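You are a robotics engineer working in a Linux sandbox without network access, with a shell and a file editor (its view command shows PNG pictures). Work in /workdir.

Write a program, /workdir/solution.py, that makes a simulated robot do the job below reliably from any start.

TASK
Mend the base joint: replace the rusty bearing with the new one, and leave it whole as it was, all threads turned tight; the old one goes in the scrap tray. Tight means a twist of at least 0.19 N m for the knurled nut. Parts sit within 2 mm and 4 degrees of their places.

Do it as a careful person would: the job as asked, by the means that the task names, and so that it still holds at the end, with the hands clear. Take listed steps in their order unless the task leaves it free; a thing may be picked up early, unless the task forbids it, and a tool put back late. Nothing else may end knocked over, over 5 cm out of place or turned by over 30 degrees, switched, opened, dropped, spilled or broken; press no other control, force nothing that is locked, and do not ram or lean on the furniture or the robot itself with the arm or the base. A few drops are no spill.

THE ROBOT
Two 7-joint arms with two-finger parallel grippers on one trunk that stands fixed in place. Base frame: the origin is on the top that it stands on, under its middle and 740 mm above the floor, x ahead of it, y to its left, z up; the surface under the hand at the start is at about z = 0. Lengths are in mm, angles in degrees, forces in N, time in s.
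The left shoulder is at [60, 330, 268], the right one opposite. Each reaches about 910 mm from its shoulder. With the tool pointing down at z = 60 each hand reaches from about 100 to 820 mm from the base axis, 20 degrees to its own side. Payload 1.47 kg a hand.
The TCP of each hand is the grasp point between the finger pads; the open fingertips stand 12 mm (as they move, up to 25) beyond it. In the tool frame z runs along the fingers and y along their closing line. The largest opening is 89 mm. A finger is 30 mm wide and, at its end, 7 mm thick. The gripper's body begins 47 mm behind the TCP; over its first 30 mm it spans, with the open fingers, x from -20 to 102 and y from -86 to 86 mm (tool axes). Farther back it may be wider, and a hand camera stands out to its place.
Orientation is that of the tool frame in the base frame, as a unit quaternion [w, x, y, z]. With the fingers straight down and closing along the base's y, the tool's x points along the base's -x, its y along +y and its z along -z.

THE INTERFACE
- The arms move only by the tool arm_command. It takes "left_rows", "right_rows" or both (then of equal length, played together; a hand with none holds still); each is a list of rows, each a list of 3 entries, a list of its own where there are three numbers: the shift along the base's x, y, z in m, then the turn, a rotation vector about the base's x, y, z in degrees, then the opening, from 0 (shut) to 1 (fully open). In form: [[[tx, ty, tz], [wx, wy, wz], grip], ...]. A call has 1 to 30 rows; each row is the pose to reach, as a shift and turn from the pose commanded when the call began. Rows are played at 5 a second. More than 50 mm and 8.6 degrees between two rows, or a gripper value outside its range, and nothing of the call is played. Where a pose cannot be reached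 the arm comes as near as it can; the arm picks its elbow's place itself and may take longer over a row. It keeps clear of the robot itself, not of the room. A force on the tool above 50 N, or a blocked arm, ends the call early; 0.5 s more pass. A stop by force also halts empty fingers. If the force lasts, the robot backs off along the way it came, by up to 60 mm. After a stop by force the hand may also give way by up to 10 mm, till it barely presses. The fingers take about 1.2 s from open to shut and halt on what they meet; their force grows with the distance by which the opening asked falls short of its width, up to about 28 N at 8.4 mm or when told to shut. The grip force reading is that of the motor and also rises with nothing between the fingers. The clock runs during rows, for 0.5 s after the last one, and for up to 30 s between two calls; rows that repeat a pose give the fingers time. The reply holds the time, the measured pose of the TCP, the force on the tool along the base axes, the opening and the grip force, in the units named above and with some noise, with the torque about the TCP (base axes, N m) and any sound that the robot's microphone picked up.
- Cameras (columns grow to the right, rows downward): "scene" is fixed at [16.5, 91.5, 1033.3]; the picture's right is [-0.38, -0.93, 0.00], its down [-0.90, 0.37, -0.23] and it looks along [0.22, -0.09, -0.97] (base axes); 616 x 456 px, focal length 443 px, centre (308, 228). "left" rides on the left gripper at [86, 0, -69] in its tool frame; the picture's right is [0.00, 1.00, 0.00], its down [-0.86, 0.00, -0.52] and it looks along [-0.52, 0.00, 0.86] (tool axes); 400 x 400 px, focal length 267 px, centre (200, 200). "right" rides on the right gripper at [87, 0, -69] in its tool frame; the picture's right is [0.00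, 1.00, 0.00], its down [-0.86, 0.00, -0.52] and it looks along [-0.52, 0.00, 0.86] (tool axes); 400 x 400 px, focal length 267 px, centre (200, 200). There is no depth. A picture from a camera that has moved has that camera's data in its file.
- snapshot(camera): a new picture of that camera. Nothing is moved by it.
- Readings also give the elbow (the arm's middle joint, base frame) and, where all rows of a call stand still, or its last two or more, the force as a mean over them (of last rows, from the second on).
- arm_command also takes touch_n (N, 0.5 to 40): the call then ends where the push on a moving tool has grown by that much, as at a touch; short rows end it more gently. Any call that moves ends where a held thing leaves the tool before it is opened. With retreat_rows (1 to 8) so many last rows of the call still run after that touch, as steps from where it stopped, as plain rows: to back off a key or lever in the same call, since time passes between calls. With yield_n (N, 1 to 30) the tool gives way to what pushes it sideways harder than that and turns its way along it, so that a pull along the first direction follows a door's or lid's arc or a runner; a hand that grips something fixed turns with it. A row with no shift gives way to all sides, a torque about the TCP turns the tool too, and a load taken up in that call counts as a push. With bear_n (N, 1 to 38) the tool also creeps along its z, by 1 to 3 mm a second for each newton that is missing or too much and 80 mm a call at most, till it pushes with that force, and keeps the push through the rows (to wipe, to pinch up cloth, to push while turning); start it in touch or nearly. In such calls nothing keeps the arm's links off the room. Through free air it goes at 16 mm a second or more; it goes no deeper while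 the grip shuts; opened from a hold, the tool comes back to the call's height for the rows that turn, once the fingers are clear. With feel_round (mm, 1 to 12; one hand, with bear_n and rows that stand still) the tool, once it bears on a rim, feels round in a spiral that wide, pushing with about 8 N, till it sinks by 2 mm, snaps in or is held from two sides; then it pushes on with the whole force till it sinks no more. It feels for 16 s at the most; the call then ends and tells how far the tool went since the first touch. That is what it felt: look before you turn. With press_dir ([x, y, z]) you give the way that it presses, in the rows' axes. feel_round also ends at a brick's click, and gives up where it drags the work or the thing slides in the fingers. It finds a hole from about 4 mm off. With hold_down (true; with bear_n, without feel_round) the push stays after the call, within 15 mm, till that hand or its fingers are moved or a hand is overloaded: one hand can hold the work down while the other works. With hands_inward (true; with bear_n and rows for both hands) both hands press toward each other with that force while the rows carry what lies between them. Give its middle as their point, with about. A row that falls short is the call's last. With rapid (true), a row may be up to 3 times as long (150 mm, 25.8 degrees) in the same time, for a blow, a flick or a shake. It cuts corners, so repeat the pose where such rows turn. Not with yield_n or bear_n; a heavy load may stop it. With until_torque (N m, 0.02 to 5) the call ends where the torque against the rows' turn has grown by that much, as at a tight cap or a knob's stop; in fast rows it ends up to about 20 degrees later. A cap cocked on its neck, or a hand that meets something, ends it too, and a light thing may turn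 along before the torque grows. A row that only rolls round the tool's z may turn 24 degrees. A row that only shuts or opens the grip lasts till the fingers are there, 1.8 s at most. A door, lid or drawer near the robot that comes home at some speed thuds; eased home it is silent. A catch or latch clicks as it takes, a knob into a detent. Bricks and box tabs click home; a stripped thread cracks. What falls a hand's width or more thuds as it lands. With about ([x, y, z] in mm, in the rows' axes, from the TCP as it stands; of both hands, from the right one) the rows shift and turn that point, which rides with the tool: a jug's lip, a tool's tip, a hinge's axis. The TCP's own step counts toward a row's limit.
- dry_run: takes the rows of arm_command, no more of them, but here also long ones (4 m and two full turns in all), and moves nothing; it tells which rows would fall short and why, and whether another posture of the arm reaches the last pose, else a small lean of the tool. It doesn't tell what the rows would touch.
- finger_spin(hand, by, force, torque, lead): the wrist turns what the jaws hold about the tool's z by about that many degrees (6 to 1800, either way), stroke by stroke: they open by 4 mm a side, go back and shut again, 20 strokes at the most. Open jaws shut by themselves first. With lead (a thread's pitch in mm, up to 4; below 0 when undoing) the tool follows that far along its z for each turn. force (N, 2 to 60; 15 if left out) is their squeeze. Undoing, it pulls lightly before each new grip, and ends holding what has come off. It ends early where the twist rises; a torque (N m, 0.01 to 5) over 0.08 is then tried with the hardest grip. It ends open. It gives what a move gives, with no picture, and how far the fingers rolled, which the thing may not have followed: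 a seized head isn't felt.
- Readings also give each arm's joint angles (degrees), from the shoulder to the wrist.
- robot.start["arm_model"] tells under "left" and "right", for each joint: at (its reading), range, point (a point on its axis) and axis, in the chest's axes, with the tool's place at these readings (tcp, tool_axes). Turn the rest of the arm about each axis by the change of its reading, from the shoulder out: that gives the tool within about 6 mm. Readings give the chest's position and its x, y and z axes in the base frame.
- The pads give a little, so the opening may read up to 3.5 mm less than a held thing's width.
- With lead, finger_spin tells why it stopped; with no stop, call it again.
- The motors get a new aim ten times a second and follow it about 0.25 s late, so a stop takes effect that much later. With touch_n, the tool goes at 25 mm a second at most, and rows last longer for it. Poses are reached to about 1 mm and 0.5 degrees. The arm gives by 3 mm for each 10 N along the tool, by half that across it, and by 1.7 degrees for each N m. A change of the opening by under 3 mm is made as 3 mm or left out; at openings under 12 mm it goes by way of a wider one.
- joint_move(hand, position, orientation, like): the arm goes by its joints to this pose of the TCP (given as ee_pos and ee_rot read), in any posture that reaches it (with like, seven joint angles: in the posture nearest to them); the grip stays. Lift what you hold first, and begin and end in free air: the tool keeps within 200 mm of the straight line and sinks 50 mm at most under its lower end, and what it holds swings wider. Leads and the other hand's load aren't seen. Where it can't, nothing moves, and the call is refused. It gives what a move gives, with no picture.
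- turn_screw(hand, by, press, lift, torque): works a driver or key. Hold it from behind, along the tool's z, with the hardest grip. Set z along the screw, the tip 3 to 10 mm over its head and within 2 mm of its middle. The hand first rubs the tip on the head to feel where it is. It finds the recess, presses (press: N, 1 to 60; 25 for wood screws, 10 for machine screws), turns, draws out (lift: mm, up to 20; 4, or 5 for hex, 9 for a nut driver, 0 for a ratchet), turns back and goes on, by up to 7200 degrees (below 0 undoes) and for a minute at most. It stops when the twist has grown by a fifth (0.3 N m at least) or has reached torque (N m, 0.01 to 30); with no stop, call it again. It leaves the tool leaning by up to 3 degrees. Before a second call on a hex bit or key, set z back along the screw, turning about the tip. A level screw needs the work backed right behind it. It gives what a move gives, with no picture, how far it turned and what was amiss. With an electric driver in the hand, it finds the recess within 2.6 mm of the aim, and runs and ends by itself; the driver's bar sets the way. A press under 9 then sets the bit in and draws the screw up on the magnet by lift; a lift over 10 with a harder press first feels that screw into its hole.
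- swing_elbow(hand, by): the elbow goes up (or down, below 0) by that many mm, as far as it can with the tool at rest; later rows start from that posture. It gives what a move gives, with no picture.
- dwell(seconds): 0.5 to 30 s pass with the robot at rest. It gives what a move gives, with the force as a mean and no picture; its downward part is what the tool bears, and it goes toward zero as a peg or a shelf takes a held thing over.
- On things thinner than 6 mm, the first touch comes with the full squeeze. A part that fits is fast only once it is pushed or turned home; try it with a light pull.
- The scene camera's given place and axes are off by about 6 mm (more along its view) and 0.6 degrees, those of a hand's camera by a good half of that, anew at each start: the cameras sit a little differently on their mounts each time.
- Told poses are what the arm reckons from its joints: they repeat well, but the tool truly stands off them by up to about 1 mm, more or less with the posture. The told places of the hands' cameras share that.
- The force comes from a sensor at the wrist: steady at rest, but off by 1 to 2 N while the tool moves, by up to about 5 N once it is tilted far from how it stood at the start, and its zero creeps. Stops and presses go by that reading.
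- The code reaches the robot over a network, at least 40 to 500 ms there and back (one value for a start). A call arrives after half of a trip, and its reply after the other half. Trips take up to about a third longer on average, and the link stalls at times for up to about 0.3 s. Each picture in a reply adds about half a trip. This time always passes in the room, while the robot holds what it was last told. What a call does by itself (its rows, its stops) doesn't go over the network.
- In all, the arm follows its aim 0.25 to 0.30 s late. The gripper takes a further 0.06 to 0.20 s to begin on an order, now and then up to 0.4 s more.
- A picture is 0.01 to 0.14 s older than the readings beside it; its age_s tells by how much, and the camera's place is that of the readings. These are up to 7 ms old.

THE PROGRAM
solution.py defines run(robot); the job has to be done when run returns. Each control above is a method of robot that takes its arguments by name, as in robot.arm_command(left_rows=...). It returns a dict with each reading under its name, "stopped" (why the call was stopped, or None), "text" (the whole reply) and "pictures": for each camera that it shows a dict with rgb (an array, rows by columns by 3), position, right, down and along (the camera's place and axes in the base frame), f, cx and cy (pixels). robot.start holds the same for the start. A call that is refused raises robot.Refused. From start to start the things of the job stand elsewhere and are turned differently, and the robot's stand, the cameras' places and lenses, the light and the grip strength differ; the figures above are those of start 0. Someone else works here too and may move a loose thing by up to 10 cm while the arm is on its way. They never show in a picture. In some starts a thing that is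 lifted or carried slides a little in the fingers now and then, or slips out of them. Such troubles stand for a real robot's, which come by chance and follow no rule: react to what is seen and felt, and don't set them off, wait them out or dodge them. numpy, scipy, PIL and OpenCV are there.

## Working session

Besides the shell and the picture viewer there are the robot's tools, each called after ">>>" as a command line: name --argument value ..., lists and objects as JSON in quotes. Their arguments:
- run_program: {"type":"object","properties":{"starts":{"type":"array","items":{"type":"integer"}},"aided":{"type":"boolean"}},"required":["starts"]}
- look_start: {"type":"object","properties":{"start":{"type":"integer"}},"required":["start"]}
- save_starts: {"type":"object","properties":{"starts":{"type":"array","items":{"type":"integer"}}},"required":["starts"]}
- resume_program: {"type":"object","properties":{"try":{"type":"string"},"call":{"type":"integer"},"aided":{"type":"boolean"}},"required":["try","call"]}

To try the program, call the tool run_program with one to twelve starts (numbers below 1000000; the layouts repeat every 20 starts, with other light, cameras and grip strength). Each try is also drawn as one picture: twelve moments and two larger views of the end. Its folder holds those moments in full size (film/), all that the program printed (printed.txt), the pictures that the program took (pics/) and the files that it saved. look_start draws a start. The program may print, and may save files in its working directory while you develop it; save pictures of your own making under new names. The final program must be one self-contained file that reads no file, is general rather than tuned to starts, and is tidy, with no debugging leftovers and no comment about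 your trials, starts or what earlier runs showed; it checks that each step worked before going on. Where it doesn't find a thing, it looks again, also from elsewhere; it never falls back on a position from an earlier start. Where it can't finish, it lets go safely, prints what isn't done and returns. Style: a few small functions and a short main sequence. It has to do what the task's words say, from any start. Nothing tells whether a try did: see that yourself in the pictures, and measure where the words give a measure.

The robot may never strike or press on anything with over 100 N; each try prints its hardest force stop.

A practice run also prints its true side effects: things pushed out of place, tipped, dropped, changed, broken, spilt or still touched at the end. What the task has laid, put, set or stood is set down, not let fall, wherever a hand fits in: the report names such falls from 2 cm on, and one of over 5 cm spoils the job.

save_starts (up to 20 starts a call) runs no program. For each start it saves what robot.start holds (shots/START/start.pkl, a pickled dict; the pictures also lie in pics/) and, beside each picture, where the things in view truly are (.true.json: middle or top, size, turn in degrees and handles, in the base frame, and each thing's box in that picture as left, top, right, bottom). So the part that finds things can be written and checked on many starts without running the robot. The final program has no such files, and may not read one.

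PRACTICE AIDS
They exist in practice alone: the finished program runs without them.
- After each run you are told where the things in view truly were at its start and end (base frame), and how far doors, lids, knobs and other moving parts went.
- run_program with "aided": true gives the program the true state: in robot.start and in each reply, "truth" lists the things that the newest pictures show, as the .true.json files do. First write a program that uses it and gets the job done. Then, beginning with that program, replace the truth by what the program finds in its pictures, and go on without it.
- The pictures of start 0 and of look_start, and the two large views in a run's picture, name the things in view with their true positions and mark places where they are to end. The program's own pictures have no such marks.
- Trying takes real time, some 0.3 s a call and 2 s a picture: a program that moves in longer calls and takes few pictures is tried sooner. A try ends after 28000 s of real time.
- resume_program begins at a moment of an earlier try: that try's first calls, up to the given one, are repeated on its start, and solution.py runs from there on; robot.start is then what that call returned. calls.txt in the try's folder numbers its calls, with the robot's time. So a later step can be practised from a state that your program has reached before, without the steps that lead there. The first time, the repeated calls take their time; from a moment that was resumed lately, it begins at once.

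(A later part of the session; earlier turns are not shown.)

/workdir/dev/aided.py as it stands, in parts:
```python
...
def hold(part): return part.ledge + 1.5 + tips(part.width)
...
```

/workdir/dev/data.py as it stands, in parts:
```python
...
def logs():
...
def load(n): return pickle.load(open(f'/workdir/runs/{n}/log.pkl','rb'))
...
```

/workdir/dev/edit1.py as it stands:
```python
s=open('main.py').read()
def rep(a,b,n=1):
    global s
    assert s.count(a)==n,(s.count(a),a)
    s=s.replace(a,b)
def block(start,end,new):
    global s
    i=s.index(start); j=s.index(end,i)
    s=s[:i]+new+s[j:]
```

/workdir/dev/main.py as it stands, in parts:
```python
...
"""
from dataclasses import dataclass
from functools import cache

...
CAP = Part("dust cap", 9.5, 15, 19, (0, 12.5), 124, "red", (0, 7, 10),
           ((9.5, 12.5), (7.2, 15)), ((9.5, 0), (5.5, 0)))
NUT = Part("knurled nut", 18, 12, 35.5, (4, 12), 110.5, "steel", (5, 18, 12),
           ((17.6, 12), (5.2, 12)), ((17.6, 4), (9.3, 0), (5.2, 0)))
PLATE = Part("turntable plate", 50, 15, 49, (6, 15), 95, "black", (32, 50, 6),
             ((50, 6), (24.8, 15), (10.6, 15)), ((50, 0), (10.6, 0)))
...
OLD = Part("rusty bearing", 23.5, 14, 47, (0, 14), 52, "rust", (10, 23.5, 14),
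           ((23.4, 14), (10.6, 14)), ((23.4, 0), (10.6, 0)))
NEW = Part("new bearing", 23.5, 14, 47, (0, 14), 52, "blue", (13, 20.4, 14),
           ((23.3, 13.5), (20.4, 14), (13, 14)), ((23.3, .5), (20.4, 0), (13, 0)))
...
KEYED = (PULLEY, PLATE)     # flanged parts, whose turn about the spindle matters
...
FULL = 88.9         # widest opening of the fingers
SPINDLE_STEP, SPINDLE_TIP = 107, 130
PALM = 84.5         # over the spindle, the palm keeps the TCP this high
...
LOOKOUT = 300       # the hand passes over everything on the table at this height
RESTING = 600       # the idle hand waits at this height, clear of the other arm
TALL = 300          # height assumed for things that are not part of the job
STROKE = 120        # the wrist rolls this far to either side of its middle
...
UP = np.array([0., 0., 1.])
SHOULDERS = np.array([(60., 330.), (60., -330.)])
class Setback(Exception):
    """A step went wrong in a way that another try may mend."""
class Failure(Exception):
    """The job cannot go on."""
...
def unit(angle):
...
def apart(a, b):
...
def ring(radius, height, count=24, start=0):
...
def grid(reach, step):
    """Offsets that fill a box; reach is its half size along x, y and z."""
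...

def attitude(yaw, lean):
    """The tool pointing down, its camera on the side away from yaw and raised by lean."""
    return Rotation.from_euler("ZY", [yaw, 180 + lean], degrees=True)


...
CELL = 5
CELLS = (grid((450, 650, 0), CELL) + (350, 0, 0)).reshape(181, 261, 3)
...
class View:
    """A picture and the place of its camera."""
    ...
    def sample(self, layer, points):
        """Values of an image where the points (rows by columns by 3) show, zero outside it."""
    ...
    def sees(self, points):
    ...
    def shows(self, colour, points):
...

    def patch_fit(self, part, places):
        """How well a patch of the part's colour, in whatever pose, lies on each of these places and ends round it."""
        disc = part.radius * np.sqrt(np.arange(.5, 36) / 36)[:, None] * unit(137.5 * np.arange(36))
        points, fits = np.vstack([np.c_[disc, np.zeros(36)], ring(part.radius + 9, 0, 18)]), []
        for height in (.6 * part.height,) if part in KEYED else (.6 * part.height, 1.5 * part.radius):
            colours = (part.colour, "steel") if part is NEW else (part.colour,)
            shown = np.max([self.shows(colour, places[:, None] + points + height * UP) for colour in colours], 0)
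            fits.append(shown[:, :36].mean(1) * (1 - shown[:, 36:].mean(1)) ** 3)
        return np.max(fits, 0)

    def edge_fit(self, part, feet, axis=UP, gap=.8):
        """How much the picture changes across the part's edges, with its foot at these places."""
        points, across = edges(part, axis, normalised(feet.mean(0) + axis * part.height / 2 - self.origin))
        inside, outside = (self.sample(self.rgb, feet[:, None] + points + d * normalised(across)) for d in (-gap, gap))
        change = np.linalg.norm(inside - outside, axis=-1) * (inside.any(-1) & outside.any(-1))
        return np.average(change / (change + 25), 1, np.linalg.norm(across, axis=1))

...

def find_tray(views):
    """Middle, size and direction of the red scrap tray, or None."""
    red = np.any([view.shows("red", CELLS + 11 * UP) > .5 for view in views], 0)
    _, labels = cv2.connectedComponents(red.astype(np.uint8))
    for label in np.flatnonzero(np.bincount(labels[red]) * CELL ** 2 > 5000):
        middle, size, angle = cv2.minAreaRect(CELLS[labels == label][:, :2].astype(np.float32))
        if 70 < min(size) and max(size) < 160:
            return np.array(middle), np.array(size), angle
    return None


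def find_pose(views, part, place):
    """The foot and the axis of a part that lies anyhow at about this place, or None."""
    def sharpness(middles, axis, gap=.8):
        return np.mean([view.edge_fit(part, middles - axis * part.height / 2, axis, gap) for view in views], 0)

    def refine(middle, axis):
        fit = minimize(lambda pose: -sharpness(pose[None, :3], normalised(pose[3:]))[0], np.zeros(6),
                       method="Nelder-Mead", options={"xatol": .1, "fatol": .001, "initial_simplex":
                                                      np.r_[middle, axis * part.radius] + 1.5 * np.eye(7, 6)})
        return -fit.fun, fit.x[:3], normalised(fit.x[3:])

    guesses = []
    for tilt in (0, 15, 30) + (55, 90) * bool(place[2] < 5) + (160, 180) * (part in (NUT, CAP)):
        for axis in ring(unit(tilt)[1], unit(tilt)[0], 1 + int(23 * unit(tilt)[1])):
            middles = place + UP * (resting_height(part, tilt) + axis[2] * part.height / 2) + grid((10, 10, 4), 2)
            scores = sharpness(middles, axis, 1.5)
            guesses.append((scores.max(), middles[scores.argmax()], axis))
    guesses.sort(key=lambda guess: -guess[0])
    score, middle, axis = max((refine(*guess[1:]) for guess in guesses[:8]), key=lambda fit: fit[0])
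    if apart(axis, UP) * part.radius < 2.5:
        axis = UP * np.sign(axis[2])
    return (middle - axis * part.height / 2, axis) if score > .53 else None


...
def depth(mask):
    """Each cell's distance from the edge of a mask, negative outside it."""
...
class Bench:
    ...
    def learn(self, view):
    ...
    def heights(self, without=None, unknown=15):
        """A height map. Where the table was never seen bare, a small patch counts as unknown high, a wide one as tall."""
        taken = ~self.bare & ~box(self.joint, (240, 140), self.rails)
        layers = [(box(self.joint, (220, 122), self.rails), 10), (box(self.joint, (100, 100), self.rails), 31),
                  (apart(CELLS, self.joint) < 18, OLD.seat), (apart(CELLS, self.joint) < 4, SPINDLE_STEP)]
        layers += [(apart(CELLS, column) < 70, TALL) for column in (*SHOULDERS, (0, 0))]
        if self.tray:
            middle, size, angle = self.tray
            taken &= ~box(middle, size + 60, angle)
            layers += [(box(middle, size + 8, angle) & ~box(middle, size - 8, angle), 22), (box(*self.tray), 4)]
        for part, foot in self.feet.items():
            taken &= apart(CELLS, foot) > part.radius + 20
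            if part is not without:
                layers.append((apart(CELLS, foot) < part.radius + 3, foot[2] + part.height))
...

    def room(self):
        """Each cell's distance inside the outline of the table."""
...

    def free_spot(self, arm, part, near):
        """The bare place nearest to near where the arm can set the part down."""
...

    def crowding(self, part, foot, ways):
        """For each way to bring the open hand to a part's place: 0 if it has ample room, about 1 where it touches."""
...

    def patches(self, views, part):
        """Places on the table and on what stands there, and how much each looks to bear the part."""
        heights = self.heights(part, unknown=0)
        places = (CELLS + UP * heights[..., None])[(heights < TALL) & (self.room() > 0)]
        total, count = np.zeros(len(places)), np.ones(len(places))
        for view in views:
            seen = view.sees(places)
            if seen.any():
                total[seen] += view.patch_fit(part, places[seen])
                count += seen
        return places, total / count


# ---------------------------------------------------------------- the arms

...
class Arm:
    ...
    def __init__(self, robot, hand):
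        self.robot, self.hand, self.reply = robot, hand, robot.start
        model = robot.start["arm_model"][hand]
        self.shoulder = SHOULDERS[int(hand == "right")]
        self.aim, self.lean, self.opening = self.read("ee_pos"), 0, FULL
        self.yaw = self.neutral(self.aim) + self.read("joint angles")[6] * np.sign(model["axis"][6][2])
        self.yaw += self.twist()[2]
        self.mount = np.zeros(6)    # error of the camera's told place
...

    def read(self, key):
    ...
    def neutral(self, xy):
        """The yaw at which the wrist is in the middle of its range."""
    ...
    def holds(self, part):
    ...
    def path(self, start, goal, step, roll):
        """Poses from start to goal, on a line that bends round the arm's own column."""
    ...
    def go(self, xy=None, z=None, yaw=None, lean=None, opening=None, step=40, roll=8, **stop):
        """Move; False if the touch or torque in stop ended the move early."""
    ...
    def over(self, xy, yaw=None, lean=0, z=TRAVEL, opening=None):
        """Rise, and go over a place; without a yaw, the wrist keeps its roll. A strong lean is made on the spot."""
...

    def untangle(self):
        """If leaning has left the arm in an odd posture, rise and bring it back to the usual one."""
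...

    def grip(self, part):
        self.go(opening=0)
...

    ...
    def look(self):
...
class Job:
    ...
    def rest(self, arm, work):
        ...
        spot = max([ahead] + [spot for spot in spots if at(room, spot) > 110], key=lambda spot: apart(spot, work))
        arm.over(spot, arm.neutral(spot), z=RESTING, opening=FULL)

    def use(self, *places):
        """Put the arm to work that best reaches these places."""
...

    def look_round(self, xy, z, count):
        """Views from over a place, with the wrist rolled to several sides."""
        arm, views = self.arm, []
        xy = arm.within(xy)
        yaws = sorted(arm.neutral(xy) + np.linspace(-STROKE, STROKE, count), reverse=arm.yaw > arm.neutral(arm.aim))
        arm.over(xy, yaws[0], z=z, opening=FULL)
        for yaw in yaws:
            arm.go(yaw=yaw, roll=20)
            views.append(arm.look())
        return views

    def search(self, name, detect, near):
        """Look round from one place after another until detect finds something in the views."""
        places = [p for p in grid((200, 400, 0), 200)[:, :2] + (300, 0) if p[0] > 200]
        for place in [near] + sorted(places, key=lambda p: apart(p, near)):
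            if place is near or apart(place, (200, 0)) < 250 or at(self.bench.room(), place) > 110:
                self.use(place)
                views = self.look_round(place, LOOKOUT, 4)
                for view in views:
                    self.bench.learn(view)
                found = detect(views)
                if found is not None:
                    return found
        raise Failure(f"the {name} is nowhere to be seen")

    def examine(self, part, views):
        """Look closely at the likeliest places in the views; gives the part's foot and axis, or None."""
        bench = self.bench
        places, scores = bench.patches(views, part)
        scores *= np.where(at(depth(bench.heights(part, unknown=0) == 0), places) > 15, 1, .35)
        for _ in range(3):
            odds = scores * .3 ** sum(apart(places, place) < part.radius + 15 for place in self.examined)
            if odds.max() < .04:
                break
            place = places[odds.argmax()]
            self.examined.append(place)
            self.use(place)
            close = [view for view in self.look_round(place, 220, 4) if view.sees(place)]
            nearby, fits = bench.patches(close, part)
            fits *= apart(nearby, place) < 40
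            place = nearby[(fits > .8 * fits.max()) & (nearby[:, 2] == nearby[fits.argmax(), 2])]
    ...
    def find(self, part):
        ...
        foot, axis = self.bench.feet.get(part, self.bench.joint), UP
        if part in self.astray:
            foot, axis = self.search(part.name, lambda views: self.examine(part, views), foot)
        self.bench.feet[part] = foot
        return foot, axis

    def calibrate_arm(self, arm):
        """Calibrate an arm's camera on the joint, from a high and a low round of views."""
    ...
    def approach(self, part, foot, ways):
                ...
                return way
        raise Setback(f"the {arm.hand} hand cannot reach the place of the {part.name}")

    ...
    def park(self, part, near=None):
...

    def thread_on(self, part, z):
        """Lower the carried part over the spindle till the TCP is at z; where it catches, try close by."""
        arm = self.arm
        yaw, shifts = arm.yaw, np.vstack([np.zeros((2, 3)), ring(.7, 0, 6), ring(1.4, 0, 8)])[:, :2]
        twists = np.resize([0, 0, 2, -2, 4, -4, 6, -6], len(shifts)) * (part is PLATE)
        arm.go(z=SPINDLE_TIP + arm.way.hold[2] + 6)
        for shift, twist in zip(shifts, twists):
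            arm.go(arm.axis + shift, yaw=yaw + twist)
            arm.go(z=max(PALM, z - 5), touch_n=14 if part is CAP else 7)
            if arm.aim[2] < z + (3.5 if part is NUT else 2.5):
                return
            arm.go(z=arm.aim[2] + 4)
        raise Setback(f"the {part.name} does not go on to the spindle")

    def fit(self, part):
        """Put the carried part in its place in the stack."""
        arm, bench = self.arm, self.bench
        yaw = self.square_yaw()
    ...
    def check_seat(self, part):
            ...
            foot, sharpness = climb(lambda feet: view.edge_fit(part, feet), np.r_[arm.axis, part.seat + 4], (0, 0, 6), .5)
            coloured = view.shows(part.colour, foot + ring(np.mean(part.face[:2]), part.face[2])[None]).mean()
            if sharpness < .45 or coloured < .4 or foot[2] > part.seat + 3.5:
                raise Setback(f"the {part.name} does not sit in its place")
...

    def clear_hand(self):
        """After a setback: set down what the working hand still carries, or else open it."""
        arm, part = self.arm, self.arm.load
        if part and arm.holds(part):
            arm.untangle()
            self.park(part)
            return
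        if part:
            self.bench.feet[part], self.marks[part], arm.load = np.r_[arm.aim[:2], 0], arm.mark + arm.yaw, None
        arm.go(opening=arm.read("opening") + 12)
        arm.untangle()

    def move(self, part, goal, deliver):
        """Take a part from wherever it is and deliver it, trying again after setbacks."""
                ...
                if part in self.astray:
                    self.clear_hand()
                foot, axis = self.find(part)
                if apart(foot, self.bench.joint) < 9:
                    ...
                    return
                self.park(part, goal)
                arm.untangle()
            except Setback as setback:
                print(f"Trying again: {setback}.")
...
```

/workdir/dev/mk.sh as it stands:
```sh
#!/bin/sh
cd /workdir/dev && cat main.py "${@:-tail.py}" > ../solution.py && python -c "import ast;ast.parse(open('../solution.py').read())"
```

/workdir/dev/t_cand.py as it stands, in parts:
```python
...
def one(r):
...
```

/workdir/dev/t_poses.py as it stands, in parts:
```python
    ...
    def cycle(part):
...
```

View /tmp/a.png

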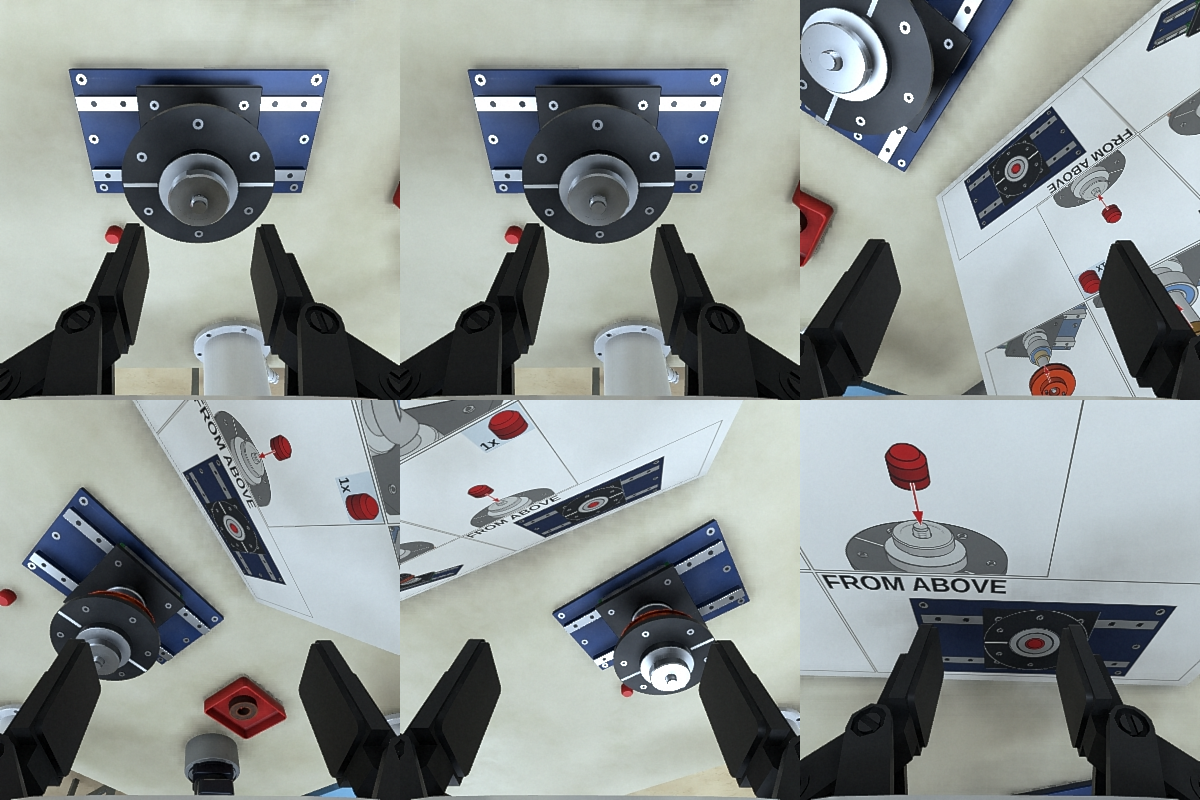

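```bash
cd /workdir/dev; cat > t_elbow.py <<'EOF'

def run(robot):
    np.set_printoptions(precision=0, suppress=True, linewidth=200)
    job = Job(robot); L, R = job.arms
    def show(arm, tag): print(tag, arm.hand[0], f"{arm.reply['time']:.0f}", arm.read("joint angles"), "elbow", arm.read("elbow"), "err", np.round((arm.read("ee_pos") - arm.aim) * 10), arm.reply["stopped"])
    def swing(arm):
        arm.reply = robot.swing_elbow(hand=arm.hand, by=300); show(arm, " swung"); print("   ", arm.reply["text"].split("\n")[0][:150])
    for arm, other in ((L, R), (R, L)):
        other.over(other.shoulder + (230, 0), 180, z=RESTING); show(other, "rest")
        for xy in ((360, 30), (230, 150 * np.sign(arm.shoulder[1])), (400, -50 * np.sign(arm.shoulder[1]))):
            xy = np.array(xy, float); n = arm.neutral(xy)
            arm.over(xy, n, z=200); show(arm, "at")
            for k in range(4):
                arm.go(yaw=n - 120, roll=23); arm.go(yaw=n + 120, roll=20)
            show(arm, " rolled")
            arm.go(yaw=n, roll=20); show(arm, " mid")
            try: swing(arm)
            except robot.Refused as e: print("refused", e)
            arm.go(z=190); show(arm, " moved")
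            arm.go(yaw=n + 120, roll=20); show(arm, " +120")
EOF
./mk.sh t_elbow.py; cd ..; python - <<'EOF'
import pickle,sys,numpy as np
sys.path.insert(0,'dev')
from data import *
import main as m
np.set_printoptions(precision=3,suppress=True)
for n in logs():
    if n<'018': continue
    L=load(n)
    for i,l in enumerate(L):
        if l['tag'].endswith('knurled nut') and l['tag'].startswith(('set_down','pick_up','check_seat')) and l['truth']:
            t=[t for t in l['truth'] if t['name']=='knurled nut']
            if not t or t[0]['tilt']: continue
            v=m.View(l['pic'],l['mount']); foot=np.array(t[0]['centre'])-[0,0,6]
            h=v.sample(v.hues,foot+m.ring(11.5,12)[None])[0]
            o=v.sample(v.hues,foot+m.ring(32,0)[None])[0]
            print(n,i,l['tag'][:8],np.percentile(h[:,1],[20,50,80]),np.percentile(h[:,2],[20,50]),np.median(h[:,0]).round(3),'| out',np.percentile(o[:,1],[10,50]))
EOF
```

```text
018_start1 23 set_down [-0.052 -0.052 -0.048] [0.715 0.76 ] -0.016 | out [-0.002  0.   ]
018_start1 50 pick_up: [-0.045 -0.043 -0.04 ] [0.627 0.711] -0.01 | out [0.002 0.007]
018_start1 52 set_down [-0.043 -0.042 -0.04 ] [0.708 0.805] -0.01 | out [0.    0.005]
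018_start1 54 pick_up: [-0.045 -0.042 -0.041] [0.647 0.708] -0.011 | out [0.003 0.007]
018_start14 19 set_down [-0.049 -0.048 -0.048] [1.459 1.461] -0.012 | out [-0.006 -0.   ]
018_start2 19 set_down [-0.051 -0.049 -0.046] [0.694 0.722] -0.013 | out [-0.004  0.001]
018_start2 50 pick_up: [-0.05  -0.048 -0.045] [0.689 0.773] -0.011 | out [0.001 0.003]
018_start2 52 check_se [-0.048 -0.044 -0.034] [0.557 0.647] -0.009 | out [-0.056 -0.053]
018_start4 19 set_down [-0.062 -0.057 -0.055] [0.844 0.993] -0.022 | out [-0.001  0.003]
023_start0 25 set_down [-0.049 -0.045 -0.042] [0.642 0.671] -0.01 | out [-0.003 -0.001]
023_start0 68 pick_up/ [-0.055 -0.049 -0.044] [1.034 1.204] -0.021 | out [0.007 0.01 ]
023_start0 70 check_se [-0.05  -0.043 -0.033] [0.471 0.592] -0.008 | out [-0.061 -0.056]
023_start1 25 set_down [-0.061 -0.057 -0.056] [0.896 0.935] -0.018 | out [-0.011 -0.003]
023_start1 44 pick_up/ [-0.047 -0.045 -0.043] [0.642 0.708] -0.011 | out [-0.001  0.005]
023_start1 46 check_se [-0.023 -0.017 -0.007] [0.361 0.39 ] 0.002 | out [-0.061 -0.057]
023_start1 55 pick_up/ [0. 0. 0.] [0. 0.] 0.0 | out [0. 0.]
023_start1 68 pick_up/ [0. 0. 0.] [0. 0.] 0.0 | out [0. 0.]
023_start1 86 check_se [-0.036 -0.028 -0.02 ] [0.425 0.473] -0.003 | out [-0.062 -0.059]
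023_start14 25 set_down [-0.052 -0.052 -0.052] [1.491 1.494] -0.012 | out [-0.006 -0.001]
023_start4 25 set_down [-0.046 -0.045 -0.044] [1.589 1.594] -0.012 | out [-0.006 -0.   ]
023_start4 45 pick_up/ [-0.058 -0.04  -0.039] [1.452 1.509] -0.012 | out [-0.001  0.005]
023_start4 47 check_se [-0.052 -0.043 -0.037] [0.532 0.633] -0.013 | out [-0.061 -0.055]
023_start5 25 set_down [-0.049 -0.046 -0.043] [0.605 0.632] -0.012 | out [-0.001  0.002]
023_start5 51 pick_up/ [-0.056 -0.044 -0.033] [0.57  0.738] -0.013 | out [-0.003 -0.   ]
023_start5 53 check_se [-0.052 -0.043 -0.033] [0.49 0.59] -0.011 | out [-0.062 -0.059]
023_start7 25 set_down [-0.043 -0.042 -0.041] [0.62  0.634] -0.013 | out [-0.002  0.   ]
023_start7 63 pick_up/ [-0.063 -0.058 -0.053] [0.812 0.989] -0.02 | out [-0.003  0.001]
023_start7 65 check_se [-0.051 -0.047 -0.036] [0.568 0.651] -0.013 | out [-0.061 -0.06 ]
```

>>> run_program --starts '[5]' --aided true

```text
start 5: the program ran to its end; ended at 214 s after 87 calls; force stops 0; side effects: none; picture: runs/024_start5/film.png
truly, at the start (base frame, mm): new bearing middle [191.0, 129.0, 7.0], turned -148.0 degrees; turntable plate middle [360.0, 30.0, 103.0], turned -90.0 degrees; knurled nut middle [360.0, 30.0, 117.0], turned -90.0 degrees; dust cap middle [360.0, 30.0, 132.0], turned -90.0 degrees; joint scrap top [388.0, -162.0, 4.0], turned -95.0 degrees; scrap tray middle [388.0, -162.0, 11.0], turned -95.0 degrees; base joint leaflet middle [656.0, -47.0, 133.0], turned -90.0 degrees
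truly, at the end (base frame, mm): new bearing middle [191.0, 129.0, 7.0], turned -148.0 degrees; turntable plate middle [360.0, 30.0, 103.0], turned -90.0 degrees; knurled nut middle [360.0, 30.0, 117.0], turned -90.0 degrees; dust cap middle [360.0, 30.0, 132.0], turned -90.0 degrees; joint scrap top [388.0, -162.0, 4.0], turned -95.0 degrees; scrap tray middle [388.0, -162.0, 11.0], turned -95.0 degrees; base joint leaflet middle [656.0, -47.0, 133.0], turned -90.0 degrees
.  -2.  60.   1.] elbow [131. 262. 549.] err [ 0. -2.  1.] None
 rolled l 101 [ 45.   9.   3. 111.  -1.  60. 121.] elbow [127. 259. 549.] err [ 3.  2. -3.] None
 mid l 104 [ 36.   9.  12. 110.  -2.  61.   1.] elbow [132. 263. 549.] err [0. 2. 1.] None
 swung l 104 [ 36.   9.  12. 110.  -2.  61.   2.] elbow [132. 263. 549.] err [-2.  1.  0.] None
    time: 104.5
 moved l 105 [ 42.  10.   7. 111.  -1.  59.   1.] elbow [132. 258. 548.] err [-1. -3. -4.] None
 +120 l 107 [ 49.  10.  -0. 112.   0.  59. 120.] elbow [127. 255. 548.] err [ 3. -2. -6.] None
rest l 112 [ 52. -24. -25.  68. -14. 134.  20.] elbow [ 30. 405. 555.] err [-5.  6. -2.] None
at r 118 [ 27.   2.  24. 120.  -1.  59.   1.] elbow [ 101. -286.  560.] err [-9. -2.  1.] None
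 rolled r 141 [  24.    2.   26.  120.   -1.   58. -120.] elbow [ 101. -286.  560.] err [-4.  0. -2.] None
 mid r 143 [ 26.   2.  25. 120.  -1.  59.   1.] elbow [ 101. -286.  560.] err [-5.  0.  2.] None
 swung r 144 [ 26.   2.  25. 120.  -1.  58.   1.] elbow [ 101. -286.  560.] err [-5. -2.  1.] None
    time: 143.7
 moved r 145 [ 26.   2.  25. 121.  -1.  57.   1.] elbow [ 104. -284.  559.] err [0. 0. 5.] None
 +120 r 146 [  23.    2.   27.  121.   -1.   57. -119.] elbow [ 104. -285.  559.] err [ 1. -3.  4.] None
at r 151 [ 15. -52.  28. 158.  23.  72. -22.] elbow [-142. -358.  485.] err [ 1. -3.  0.] None
 rolled r 174 [  44.  -46.    2.  159.    2.   67. -122.] elbow [ -66. -449.  510.] err [ 1. -7. -5.] None
 mid r 176 [ 15. -52.  28. 158.  22.  72. -21.] elbow [-140. -357.  487.] err [ 5. -2. -1.] None
 swung r 178 [ 27. -48.  18. 158.  14.  69. -13.] elbow [-112. -398.  501.] err [ 1. -2.  1.] None
    time: 177.5
 moved r 178 [ 27. -48.  18. 160.  14.  67. -13.] elbow [-110. -398.  503.] err [-5. -4.  0.] None
 +120 r 180 [  56.  -46.   -8.  160.   -6.   65. -114.] elbow [ -33. -478.  509.] err [-3. -4.  0.] None
at r 185 [ 43.   9.   6. 111.  -1.  60.   1.] elbow [ 128. -260.  549.] err [-2. -1. -4.] None
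 rolled r 208 [  34.    9.   15.  111.   -3.   60. -118.] elbow [ 133. -265.  549.] err [ 5. -2.  2.] None
 mid r 210 [ 40.   9.   8. 110.  -2.  60.   1.] elbow [ 130. -261.  549.] err [ 4. -2.  2.] None
 swung r 211 [ 40.   9.   8. 110.  -2.  60.   1.] elbow [ 130. -261.  549.] err [ 2. -2.  1.] None
    time: 211.2
 moved r 212 [ 40.  10.   8. 112.  -2.  59.   1.] elbow [ 132. -259.  548.] err [-6. -5.  1.] None
 +120 r 214 [  35.   10.   14.  112.   -3.   59. -118.] elbow [ 135. -262.  548.] err [-3. -5.  3.] None
```

```bash
cd /workdir; head -32 runs/024_start5/printed.txt | grep -v "time:" | cut -c1-150
```

```text
rest r 5 [  8. -20.  -4.  68.  -2. 132.   3.] elbow [  10. -341.  561.] err [ 1.  3. -1.] None
at l 11 [ 42.  -7.   2. 129.   1.  58.  -0.] elbow [ 71. 317. 565.] err [4. 0. 6.] None
 rolled l 34 [ 37.  -7.   8. 129.   1.  57. 119.] elbow [ 69. 314. 565.] err [ 3.  2. -5.] None
 mid l 36 [ 42.  -6.   3. 129.   0.  58.  -0.] elbow [ 72. 315. 565.] err [ 0. -6. -6.] None
 swung l 37 [ 42.  -6.   3. 129.   0.  58.  -0.] elbow [ 72. 315. 565.] err [-1. -5. -7.] None
 moved l 38 [ 42.  -6.   3. 130.   0.  56.  -0.] elbow [ 75. 313. 565.] err [ 0. -4.  1.] None
 +120 l 40 [ 34.  -6.  11. 130.   1.  56. 119.] elbow [ 71. 311. 565.] err [ 4.  0. -3.] None
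at l 44 [ 58. -47. -10. 159.  -8.  68.   8.] elbow [-26. 487. 506.] err [-6.  3. -2.] None
 rolled l 68 [ 29. -48.  16. 159.  12.  68. 109.] elbow [-106.  406.  503.] err [ 1. -2. -3.] None
 mid l 69 [ 57. -47. -10. 159.  -8.  67.   7.] elbow [-28. 485. 506.] err [ 1.  1. -5.] None
 swung l 70 [ 57. -47. -10. 159.  -8.  67.   7.] elbow [-29. 485. 506.] err [ 2.  0. -3.] None
 moved l 71 [ 58. -46. -11. 160.  -8.  66.   8.] elbow [-24. 484. 508.] err [-6.  3. -2.] None
 +120 l 73 [ 30. -47.  15. 160.  12.  66. 109.] elbow [-103.  407.  505.] err [ 4.  1. -4.] None
at l 78 [ 39.   9.  10. 111.  -2.  60.   1.] elbow [131. 262. 549.] err [ 0. -2.  1.] None
 rolled l 101 [ 45.   9.   3. 111.  -1.  60. 121.] elbow [127. 259. 549.] err [ 3.  2. -3.] None
 mid l 104 [ 36.   9.  12. 110.  -2.  61.   1.] elbow [132. 263. 549.] err [0. 2. 1.] None
 swung l 104 [ 36.   9.  12. 110.  -2.  61.   2.] elbow [132. 263. 549.] err [-2.  1.  0.] None
 moved l 105 [ 42.  10.   7. 111.  -1.  59.   1.] elbow [132. 258. 548.] err [-1. -3. -4.] None
 +120 l 107 [ 49.  10.  -0. 112.   0.  59. 120.] elbow [127. 255. 548.] err [ 3. -2. -6.] None
rest l 112 [ 52. -24. -25.  68. -14. 134.  20.] elbow [ 30. 405. 555.] err [-5.  6. -2.] None
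at r 118 [ 27.   2.  24. 120.  -1.  59.   1.] elbow [ 101. -286.  560.] err [-9. -2.  1.] None
 rolled r 141 [  24.    2.   26.  120.   -1.   58. -120.] elbow [ 101. -286.  560.] err [-4.  0. -2.] None
 mid r 143 [ 26.   2.  25. 120.  -1.  59.   1.] elbow [ 101. -286.  560.] err [-5.  0.  2.] None
 swung r 144 [ 26.   2.  25. 120.  -1.  58.   1.] elbow [ 101. -286.  560.] err [-5. -2.  1.] None
 moved r 145 [ 26.   2.  25. 121.  -1.  57.   1.] elbow [ 104. -284.  559.] err [0. 0. 5.] None
 +120 r 146 [  23.    2.   27.  121.   -1.   57. -119.] elbow [ 104. -285.  559.] err [ 1. -3.  4.] None
at r 151 [ 15. -52.  28. 158.  23.  72. -22.] elbow [-142. -358.  485.] err [ 1. -3.  0.] None
 rolled r 174 [  44.  -46.    2.  159.    2.   67. -122.] elbow [ -66. -449.  510.] err [ 1. -7. -5.] None
```

```bash
cd /workdir/dev; cp main.py main_v2.py; cat > /tmp/e.py <<'EOF'
exec(open('edit1.py').read())
rep("from dataclasses import dataclass\n", "from contextlib import suppress\nfrom dataclasses import dataclass\n")
rep('''def attitude(yaw, lean):''', '''def square_to(axis):
    """Two directions at right angles to an axis and to each other."""
    return np.linalg.svd([axis])[2][1:]


def attitude(yaw, lean):''')
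block('''    def patch_fit(''', '''    def edge_fit(''', '''    def face_fit(self, part, foot, axis=UP):
        """How much of a part's face has its colour. The nut is a mirror and may show any."""
        face = foot + axis * part.face[2] + ring(np.mean(part.face[:2]), 0)[:, :2] @ square_to(axis)
        return 1 if part is NUT else self.shows(part.colour, face[None]).mean()

    def patch_fit(self, part, places):
        """How well a patch of the part's colour, in whatever pose, lies on each of these places and ends round it."""
        disc = np.c_[part.radius * np.sqrt(np.arange(.5, 36) / 36)[:, None] * unit(137.5 * np.arange(36)), np.zeros(36)]
        colours, fits = (part.colour, "steel") if part in (NEW, PLATE) else (part.colour,), []
        for height in (.6 * part.height,) if part in KEYED else (.6 * part.height, 1.5 * part.radius):
            inside, outside = (places[:, None] + points + height * UP for points in (disc, ring(part.radius + 9, 0, 18)))
            filled = np.max([self.shows(colour, inside) for colour in colours], 0)
            clear = np.where(places[:, 2:] == 0, self.shows("table", outside), 1 - self.shows(part.colour, outside))
            fits.append(filled.mean(1) * clear.mean(1) ** 3)
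        return np.max(fits, 0)

''')
block('''def find_tray(''', '''def find_pose(''', '''def find_tray(views):
    """Middle, size and direction of the red scrap tray, or None."""
    red, bare = (np.any([view.shows(colour, CELLS + z * UP) > .5 for view in views], 0)
                 for colour, z in (("red", 11), ("table", 0)))
    _, labels = cv2.connectedComponents(red.astype(np.uint8))
    for label in np.flatnonzero(np.bincount(labels[red & ~bare], minlength=1) * CELL ** 2 > 5000):
        middle, size, angle = cv2.minAreaRect(CELLS[labels == label][:, :2].astype(np.float32))
        if 70 < min(size) and max(size) < 160:
            return np.array(middle), np.array(size), angle
    return None


''')
rep('''def find_pose(views, part, place):
    """The foot and the axis of a part that lies anyhow at about this place, or None."""''','''def find_pose(views, part, place, reach=(10, 10, 4)):
    """The foot and the axis of a part that lies anyhow within reach of a place, or None."""''')
rep("part.height / 2) + grid((10, 10, 4), 2)", "part.height / 2) + grid(reach, 2)")
rep('''    return (middle - axis * part.height / 2, axis) if score > .53 else None
''','''    foot = middle - axis * part.height / 2
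    coloured = axis[2] < .8 or np.mean([view.face_fit(part, foot, axis) for view in views]) > .35
    return (foot, axis) if score > .53 and coloured else None
''')
rep("""(apart(CELLS, self.joint) < 18, OLD.seat), (apart(CELLS, self.joint) < 4, SPINDLE_STEP)]""", """(apart(CELLS, self.joint) < 4, SPINDLE_STEP)]""")
block('''    def free_spot(''', '''    def crowding(''', '''    def nearest(self, arm, near, spans, *margins):
        """The place nearest to near, within these spans of the arm's shoulder, where no margin is negative."""
        span = apart(CELLS, arm.shoulder)
        spare = np.minimum.reduce([*margins, span - spans[0], spans[1] - span, CELLS[..., 0] - 150,
                                   apart(CELLS, arm.shoulder * (1, -1)) - 280])
        return CELLS.reshape(-1, 3)[(apart(CELLS, near) + 30 * np.maximum(-spare, 0)).argmin()]

    def free_spot(self, arm, part, near):
        """A bare place where the arm can set the part down."""
        heights = self.heights(part)
        return self.nearest(arm, near, (260, 560), depth(heights == 0) - max(part.radius + 25, part.width / 2 + 45),
                            depth(heights < 65) - 105)

    def viewpoint(self, arm, near):
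        """A place over which the hand can roll round, clear of walls and tall things."""
        if self.rails is None:
            return self.nearest(arm, near, (260, 480), 480 - CELLS[..., 0])
        return self.nearest(arm, near, (240, 620), self.room() - 130, depth(self.heights() < TALL) - 70)

''')
block('''    def patches(''', '''# ---------------------------------------------------------------- the arms''', '''    def patches(self, views, part):
        """Places on the table and on what stands there, and how much each looks to bear the part."""
        heights = self.heights(part, unknown=0)
        places = (CELLS + UP * heights[..., None])[(heights < TALL) & (self.room() > 0)]
        total, count = np.zeros(len(places)), np.ones(len(places))
        for view in views:
            seen = view.sees(places)
            if seen.any():
                total[seen] += view.patch_fit(part, places[seen])
                count += seen
        return places, total / count * np.where(places[:, 2] == 0, 1, .35)


''')
rep('''        model = robot.start["arm_model"][hand]
        self.shoulder = SHOULDERS[int(hand == "right")]
        self.aim, self.lean, self.opening = self.read("ee_pos"), 0, FULL
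        self.yaw = self.neutral(self.aim) + self.read("joint angles")[6] * np.sign(model["axis"][6][2])
''','''        self.side = 1 if hand == "left" else -1
        self.shoulder = SHOULDERS[0] * (1, self.side)
        self.aim, self.lean, self.opening = self.read("ee_pos"), 0, FULL
        self.yaw = self.neutral(self.aim) + self.side * self.read("joint angles")[6]
''')
block('''    def untangle(''', '''    def grip(''', '''    def swing(self, xy, z):
        """Rise, and go by the joints to point down over a place with the elbow up."""
        with suppress(Setback):
            self.go(z=max(self.aim[2], ALOFT), lean=min(self.lean, 20))
        yaw = self.neutral(xy)
        try:
            self.reply = self.robot.joint_move(
                hand=self.hand, position=[*map(float, xy), z], like=[self.side * (180 - yaw), -20, 0, 90, 0, 110, 0],
                orientation=np.roll(attitude(yaw, 0).as_quat(), 1).tolist())
        except self.robot.Refused:
            self.over(xy, yaw, z=z)
            return
        self.aim, self.yaw, self.lean = self.read("ee_pos"), yaw, 0
        if self.reply["stopped"]:
            raise Setback(f"the {self.hand} arm did not get there ({self.reply['stopped']})")

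    def untangle(self):
        """If the arm has wound itself into an odd posture, bring it back to the usual one."""
        joints = self.read("joint angles")
        if abs(joints[2]) > 75 or abs(self.side * joints[6] - self.yaw + self.neutral(self.aim)) > 35:
            self.swing(self.shoulder + 350 * unit(np.clip(self.neutral(self.aim) - 180, -45, 45)), ALOFT)

''')
rep('''RESTING = 600 ''','''ALOFT = 380         # from this height on, it is safe to move by the joints
RESTING = 600 ''')
rep('''        arm.over(spot, arm.neutral(spot), z=RESTING, opening=FULL)
''','''        arm.swing(spot, RESTING)
''')
block('''    def look_round(''', '''    def calibrate_arm(''', '''    def look_round(self, xy, z, count):
        """Views from over a place, with the wrist rolled to several sides."""
        arm, views = self.arm, []
        yaws = sorted(arm.neutral(xy) + np.linspace(-STROKE, STROKE, count), reverse=arm.yaw > arm.neutral(arm.aim))
        arm.over(xy, yaws[0], z=z if apart(xy, arm.aim) < 30 else LOOKOUT, opening=FULL)
        for yaw in yaws:
            arm.go(z=z, yaw=yaw, roll=20)
            views.append(arm.look())
        return views

    def search(self, name, detect, near):
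        """Look round from one place after another until detect finds something in the views."""
        places = [p for p in grid((200, 400, 0), 200)[:, :2] + (300, 0) if p[0] > 200]
        for place in [near] + sorted(places, key=lambda p: apart(p, near)):
            arm = self.use(place)
            views = self.look_round(self.bench.viewpoint(arm, place), LOOKOUT, 4)
            for view in views:
                self.bench.learn(view)
            found = detect(views)
            if found is not None:
                return found
        raise Failure(f"the {name} is nowhere to be seen")

    def examine(self, part, views, lost):
        """Look closely at the likeliest places for a part that was lost somewhere; gives its foot and axis, or None."""
        bench = self.bench
        places, scores = bench.patches(views, part)
        scores /= 1 + (apart(places, lost) / 400) ** 2
        scores[apart(places, bench.joint) < 9] = part in bench.feet and apart(lost, bench.joint) < 100
        for _ in range(3):
            odds = scores * .3 ** sum(apart(places, place) < part.radius + 15 for place in self.examined)
            if odds.max() < .02:
                return None
            self.examined.append(places[odds.argmax()])
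            pose = self.inspect(part, places[odds.argmax()])
            if pose:
                return pose
        return None

    def inspect(self, part, place):
        """The foot and the axis of a part at about this place, from close views, or None."""
        bench, arm = self.bench, self.use(place)
        if apart(place, bench.joint) < 9:
            lowest, highest = part.seat, max(part.seat + 10, SPINDLE_STEP + 2)
            middle = np.r_[arm.axis, (lowest + highest) / 2]
            return find_pose(self.look_round(arm.axis, 220, 4), part, middle, (4, 4, (highest - lowest) / 2 + 1))
        views = [view for view in self.look_round(bench.viewpoint(arm, place), 220, 4) if view.sees(place)]
        places, scores = bench.patches(views, part)
        scores *= (apart(places, place) < 40) & (apart(places, bench.joint) > 9)
        if scores.max() < .04:
            return None
        return find_pose(views, part, places[(scores > .8 * scores.max()) &
                                             (places[:, 2] == places[scores.argmax(), 2])].mean(0))

    def find(self, part):
        """The foot and the axis of a part: as it was left or, if it has gone astray, from a search."""
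        foot, axis = self.bench.feet.get(part, self.bench.joint), UP
        if part in self.astray:
            foot, axis = self.search(part.name, partial(self.examine, part, lost=foot), foot)
        self.bench.feet[part] = foot
        return foot, axis

''')
rep("from functools import cache","from functools import cache, partial")
rep('''        raise Setback(f"the {arm.hand} hand cannot reach''','''        self.bench.bare &= apart(CELLS, foot) > 25
        raise Setback(f"the {arm.hand} hand cannot reach''')
block('''    def thread_on(''','''    def fit(''','''    def thread_on(self, part, z):
        """Lower the carried part over the spindle till the TCP is at z; where it catches, try close by."""
        arm = self.arm
        yaw, centre, lowest = arm.yaw, arm.axis, np.inf
        shifts = np.vstack([np.zeros((3, 3)), ring(.7, 0, 6), ring(1.4, 0, 8), ring(.7, 0, 4, 45)])[:, :2]
        arm.go(centre, SPINDLE_TIP + arm.way.hold[2] + 6)
        for shift, twist in zip(shifts, cycle((0, 2, -2, 4, -4, 6, -6) if part is PLATE else (0,))):
            arm.go(z=max(PALM, z - 5), touch_n=14 if part is CAP else 7)
            if arm.aim[2] < z + (3.5 if part is NUT else 2.5):
                return
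            if arm.aim[2] < lowest - 1 or arm.aim[2] - arm.way.hold[2] < SPINDLE_STEP - 4:
                centre, lowest, shift = arm.read("ee_pos")[:2], arm.aim[2], 0   # the spindle has drawn it nearer
            arm.go(z=arm.aim[2] + 4)
            arm.go(centre + shift, yaw=yaw + twist)
        raise Setback(f"the {part.name} does not go on to the spindle")

''')
rep("from functools import cache, partial\n","from functools import cache, partial\nfrom itertools import cycle\n")
rep('''            coloured = view.shows(part.colour, foot + ring(np.mean(part.face[:2]), part.face[2])[None]).mean()
            if sharpness < .45 or coloured < .4 or''','''            if sharpness < .45 or view.face_fit(part, foot) < .4 or''')
rep('''                if part in self.astray:
                    self.clear_hand()
''','''                self.clear_hand()
''')
rep('''                self.park(part, goal)
                arm.untangle()
''','''                self.park(part, goal)
''')
block('''    def clear_hand(''','''    def move(''','''    def clear_hand(self):
        """Set down what the working hand still carries, or else open it, and sort its posture out."""
        arm, part = self.arm, self.arm.load
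        if part and arm.holds(part):
            arm.untangle()
            self.park(part)
        elif part:
            self.bench.feet[part], self.marks[part], arm.load = np.r_[arm.aim[:2], 0], arm.mark + arm.yaw, None
        if arm.opening == 0:
            arm.go(opening=arm.read("opening") + 12)
        arm.untangle()

''')
open('main.py','w').write(s)
EOF
python /tmp/e.py; cat pdata.py; cat t_cand.py
```

```text
import pickle,glob,numpy as np,cv2
import main as M
from data import sheet,load
P={p.name:p for p in (M.OLD,M.NEW,*M.STACK)}
def samples(pat='*'):
    for f in sorted(glob.glob(f'/workdir/runs/{pat}/poses.pkl')):
        for k,r in enumerate(pickle.load(open(f,'rb'))):
            r['id']=f.split('/')[-2].replace('_start','/')[1:]+f'#{k}'; yield r
def views(r,sl=slice(None)): return [M.View(v['pic'],v['mount']) for v in r['views'][sl]]
def bench(r):
    b=M.Bench(); d=pickle.loads(r['bench']); b.bare,b.joint,b.rails,b.tray=d['bare'],d['joint'],d['rails'],d['tray']; b.feet={P[n]:f for n,f in d['feet'].items()}; return b
def crop(v,c,size,img=None,n=110):
    p=v.pixels(np.array(c,float)); d=np.linalg.norm(v.origin-c); r=int(size*.85*267/d)+5
    return cv2.resize(cv2.getRectSubPix(v.picture['rgb'] if img is None else img,(2*r,2*r),tuple(map(float,p))),(n,n),interpolation=cv2.INTER_CUBIC)
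from pdata import *
from main import *
import time,sys
from multiprocessing import Pool
np.set_printoptions(precision=2,suppress=True)
def one(r):
    part=P[r['part']]; t=r['truth']; c=np.array(t['centre']); b=bench(r); t0=time.time()
    H=b.heights(part,0); places=(CELLS+UP*H[...,None])[H<TALL]
    sc=np.zeros(len(places))
    for v in views(r,slice(0,4)):
        near=apart(places,v.origin)<480
        sc[near]=np.maximum(sc[near],v.patch_fit(part,places[near]))
    sc*=np.where(places[:,2]>0,.3,1)
    out=[];first=None
    for k in range(4):
        p=places[sc.argmax()]; ok=apart(p,c)<part.radius+15
        out.append(f"{'*' if ok else ''}{sc.max():.2f}"+('' if ok else f"@{p[0]:.0f},{p[1]:.0f},{p[2]:.0f}"))
        if ok and first is None: first=p
        sc[apart(places,p)<2*part.radius+15]=0
    near=places[apart(places,c if first is None else first)<45]
    s=np.mean([v.patch_fit(part,near) for v in views(r,slice(4,7))],0)
    best=near[s.argmax()]; w=(s>.8*s.max())&(near[:,2]==best[2]); m=near[w].mean(0)
    return f"{r['id']:9s} {part.name[:6]} {t['tilt']:3d} close {s.max():.2f} err {np.round(m[:2]-c[:2])} z{best[2]:.0f} | {' '.join(out)}"
if __name__=='__main__':
    with Pool(2) as p:
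        for l in p.imap(one,[r for r in samples(sys.argv[1] if len(sys.argv)>1 else '*') if len(sys.argv)<3 or sys.argv[2] in r['part']]): print(l)
```

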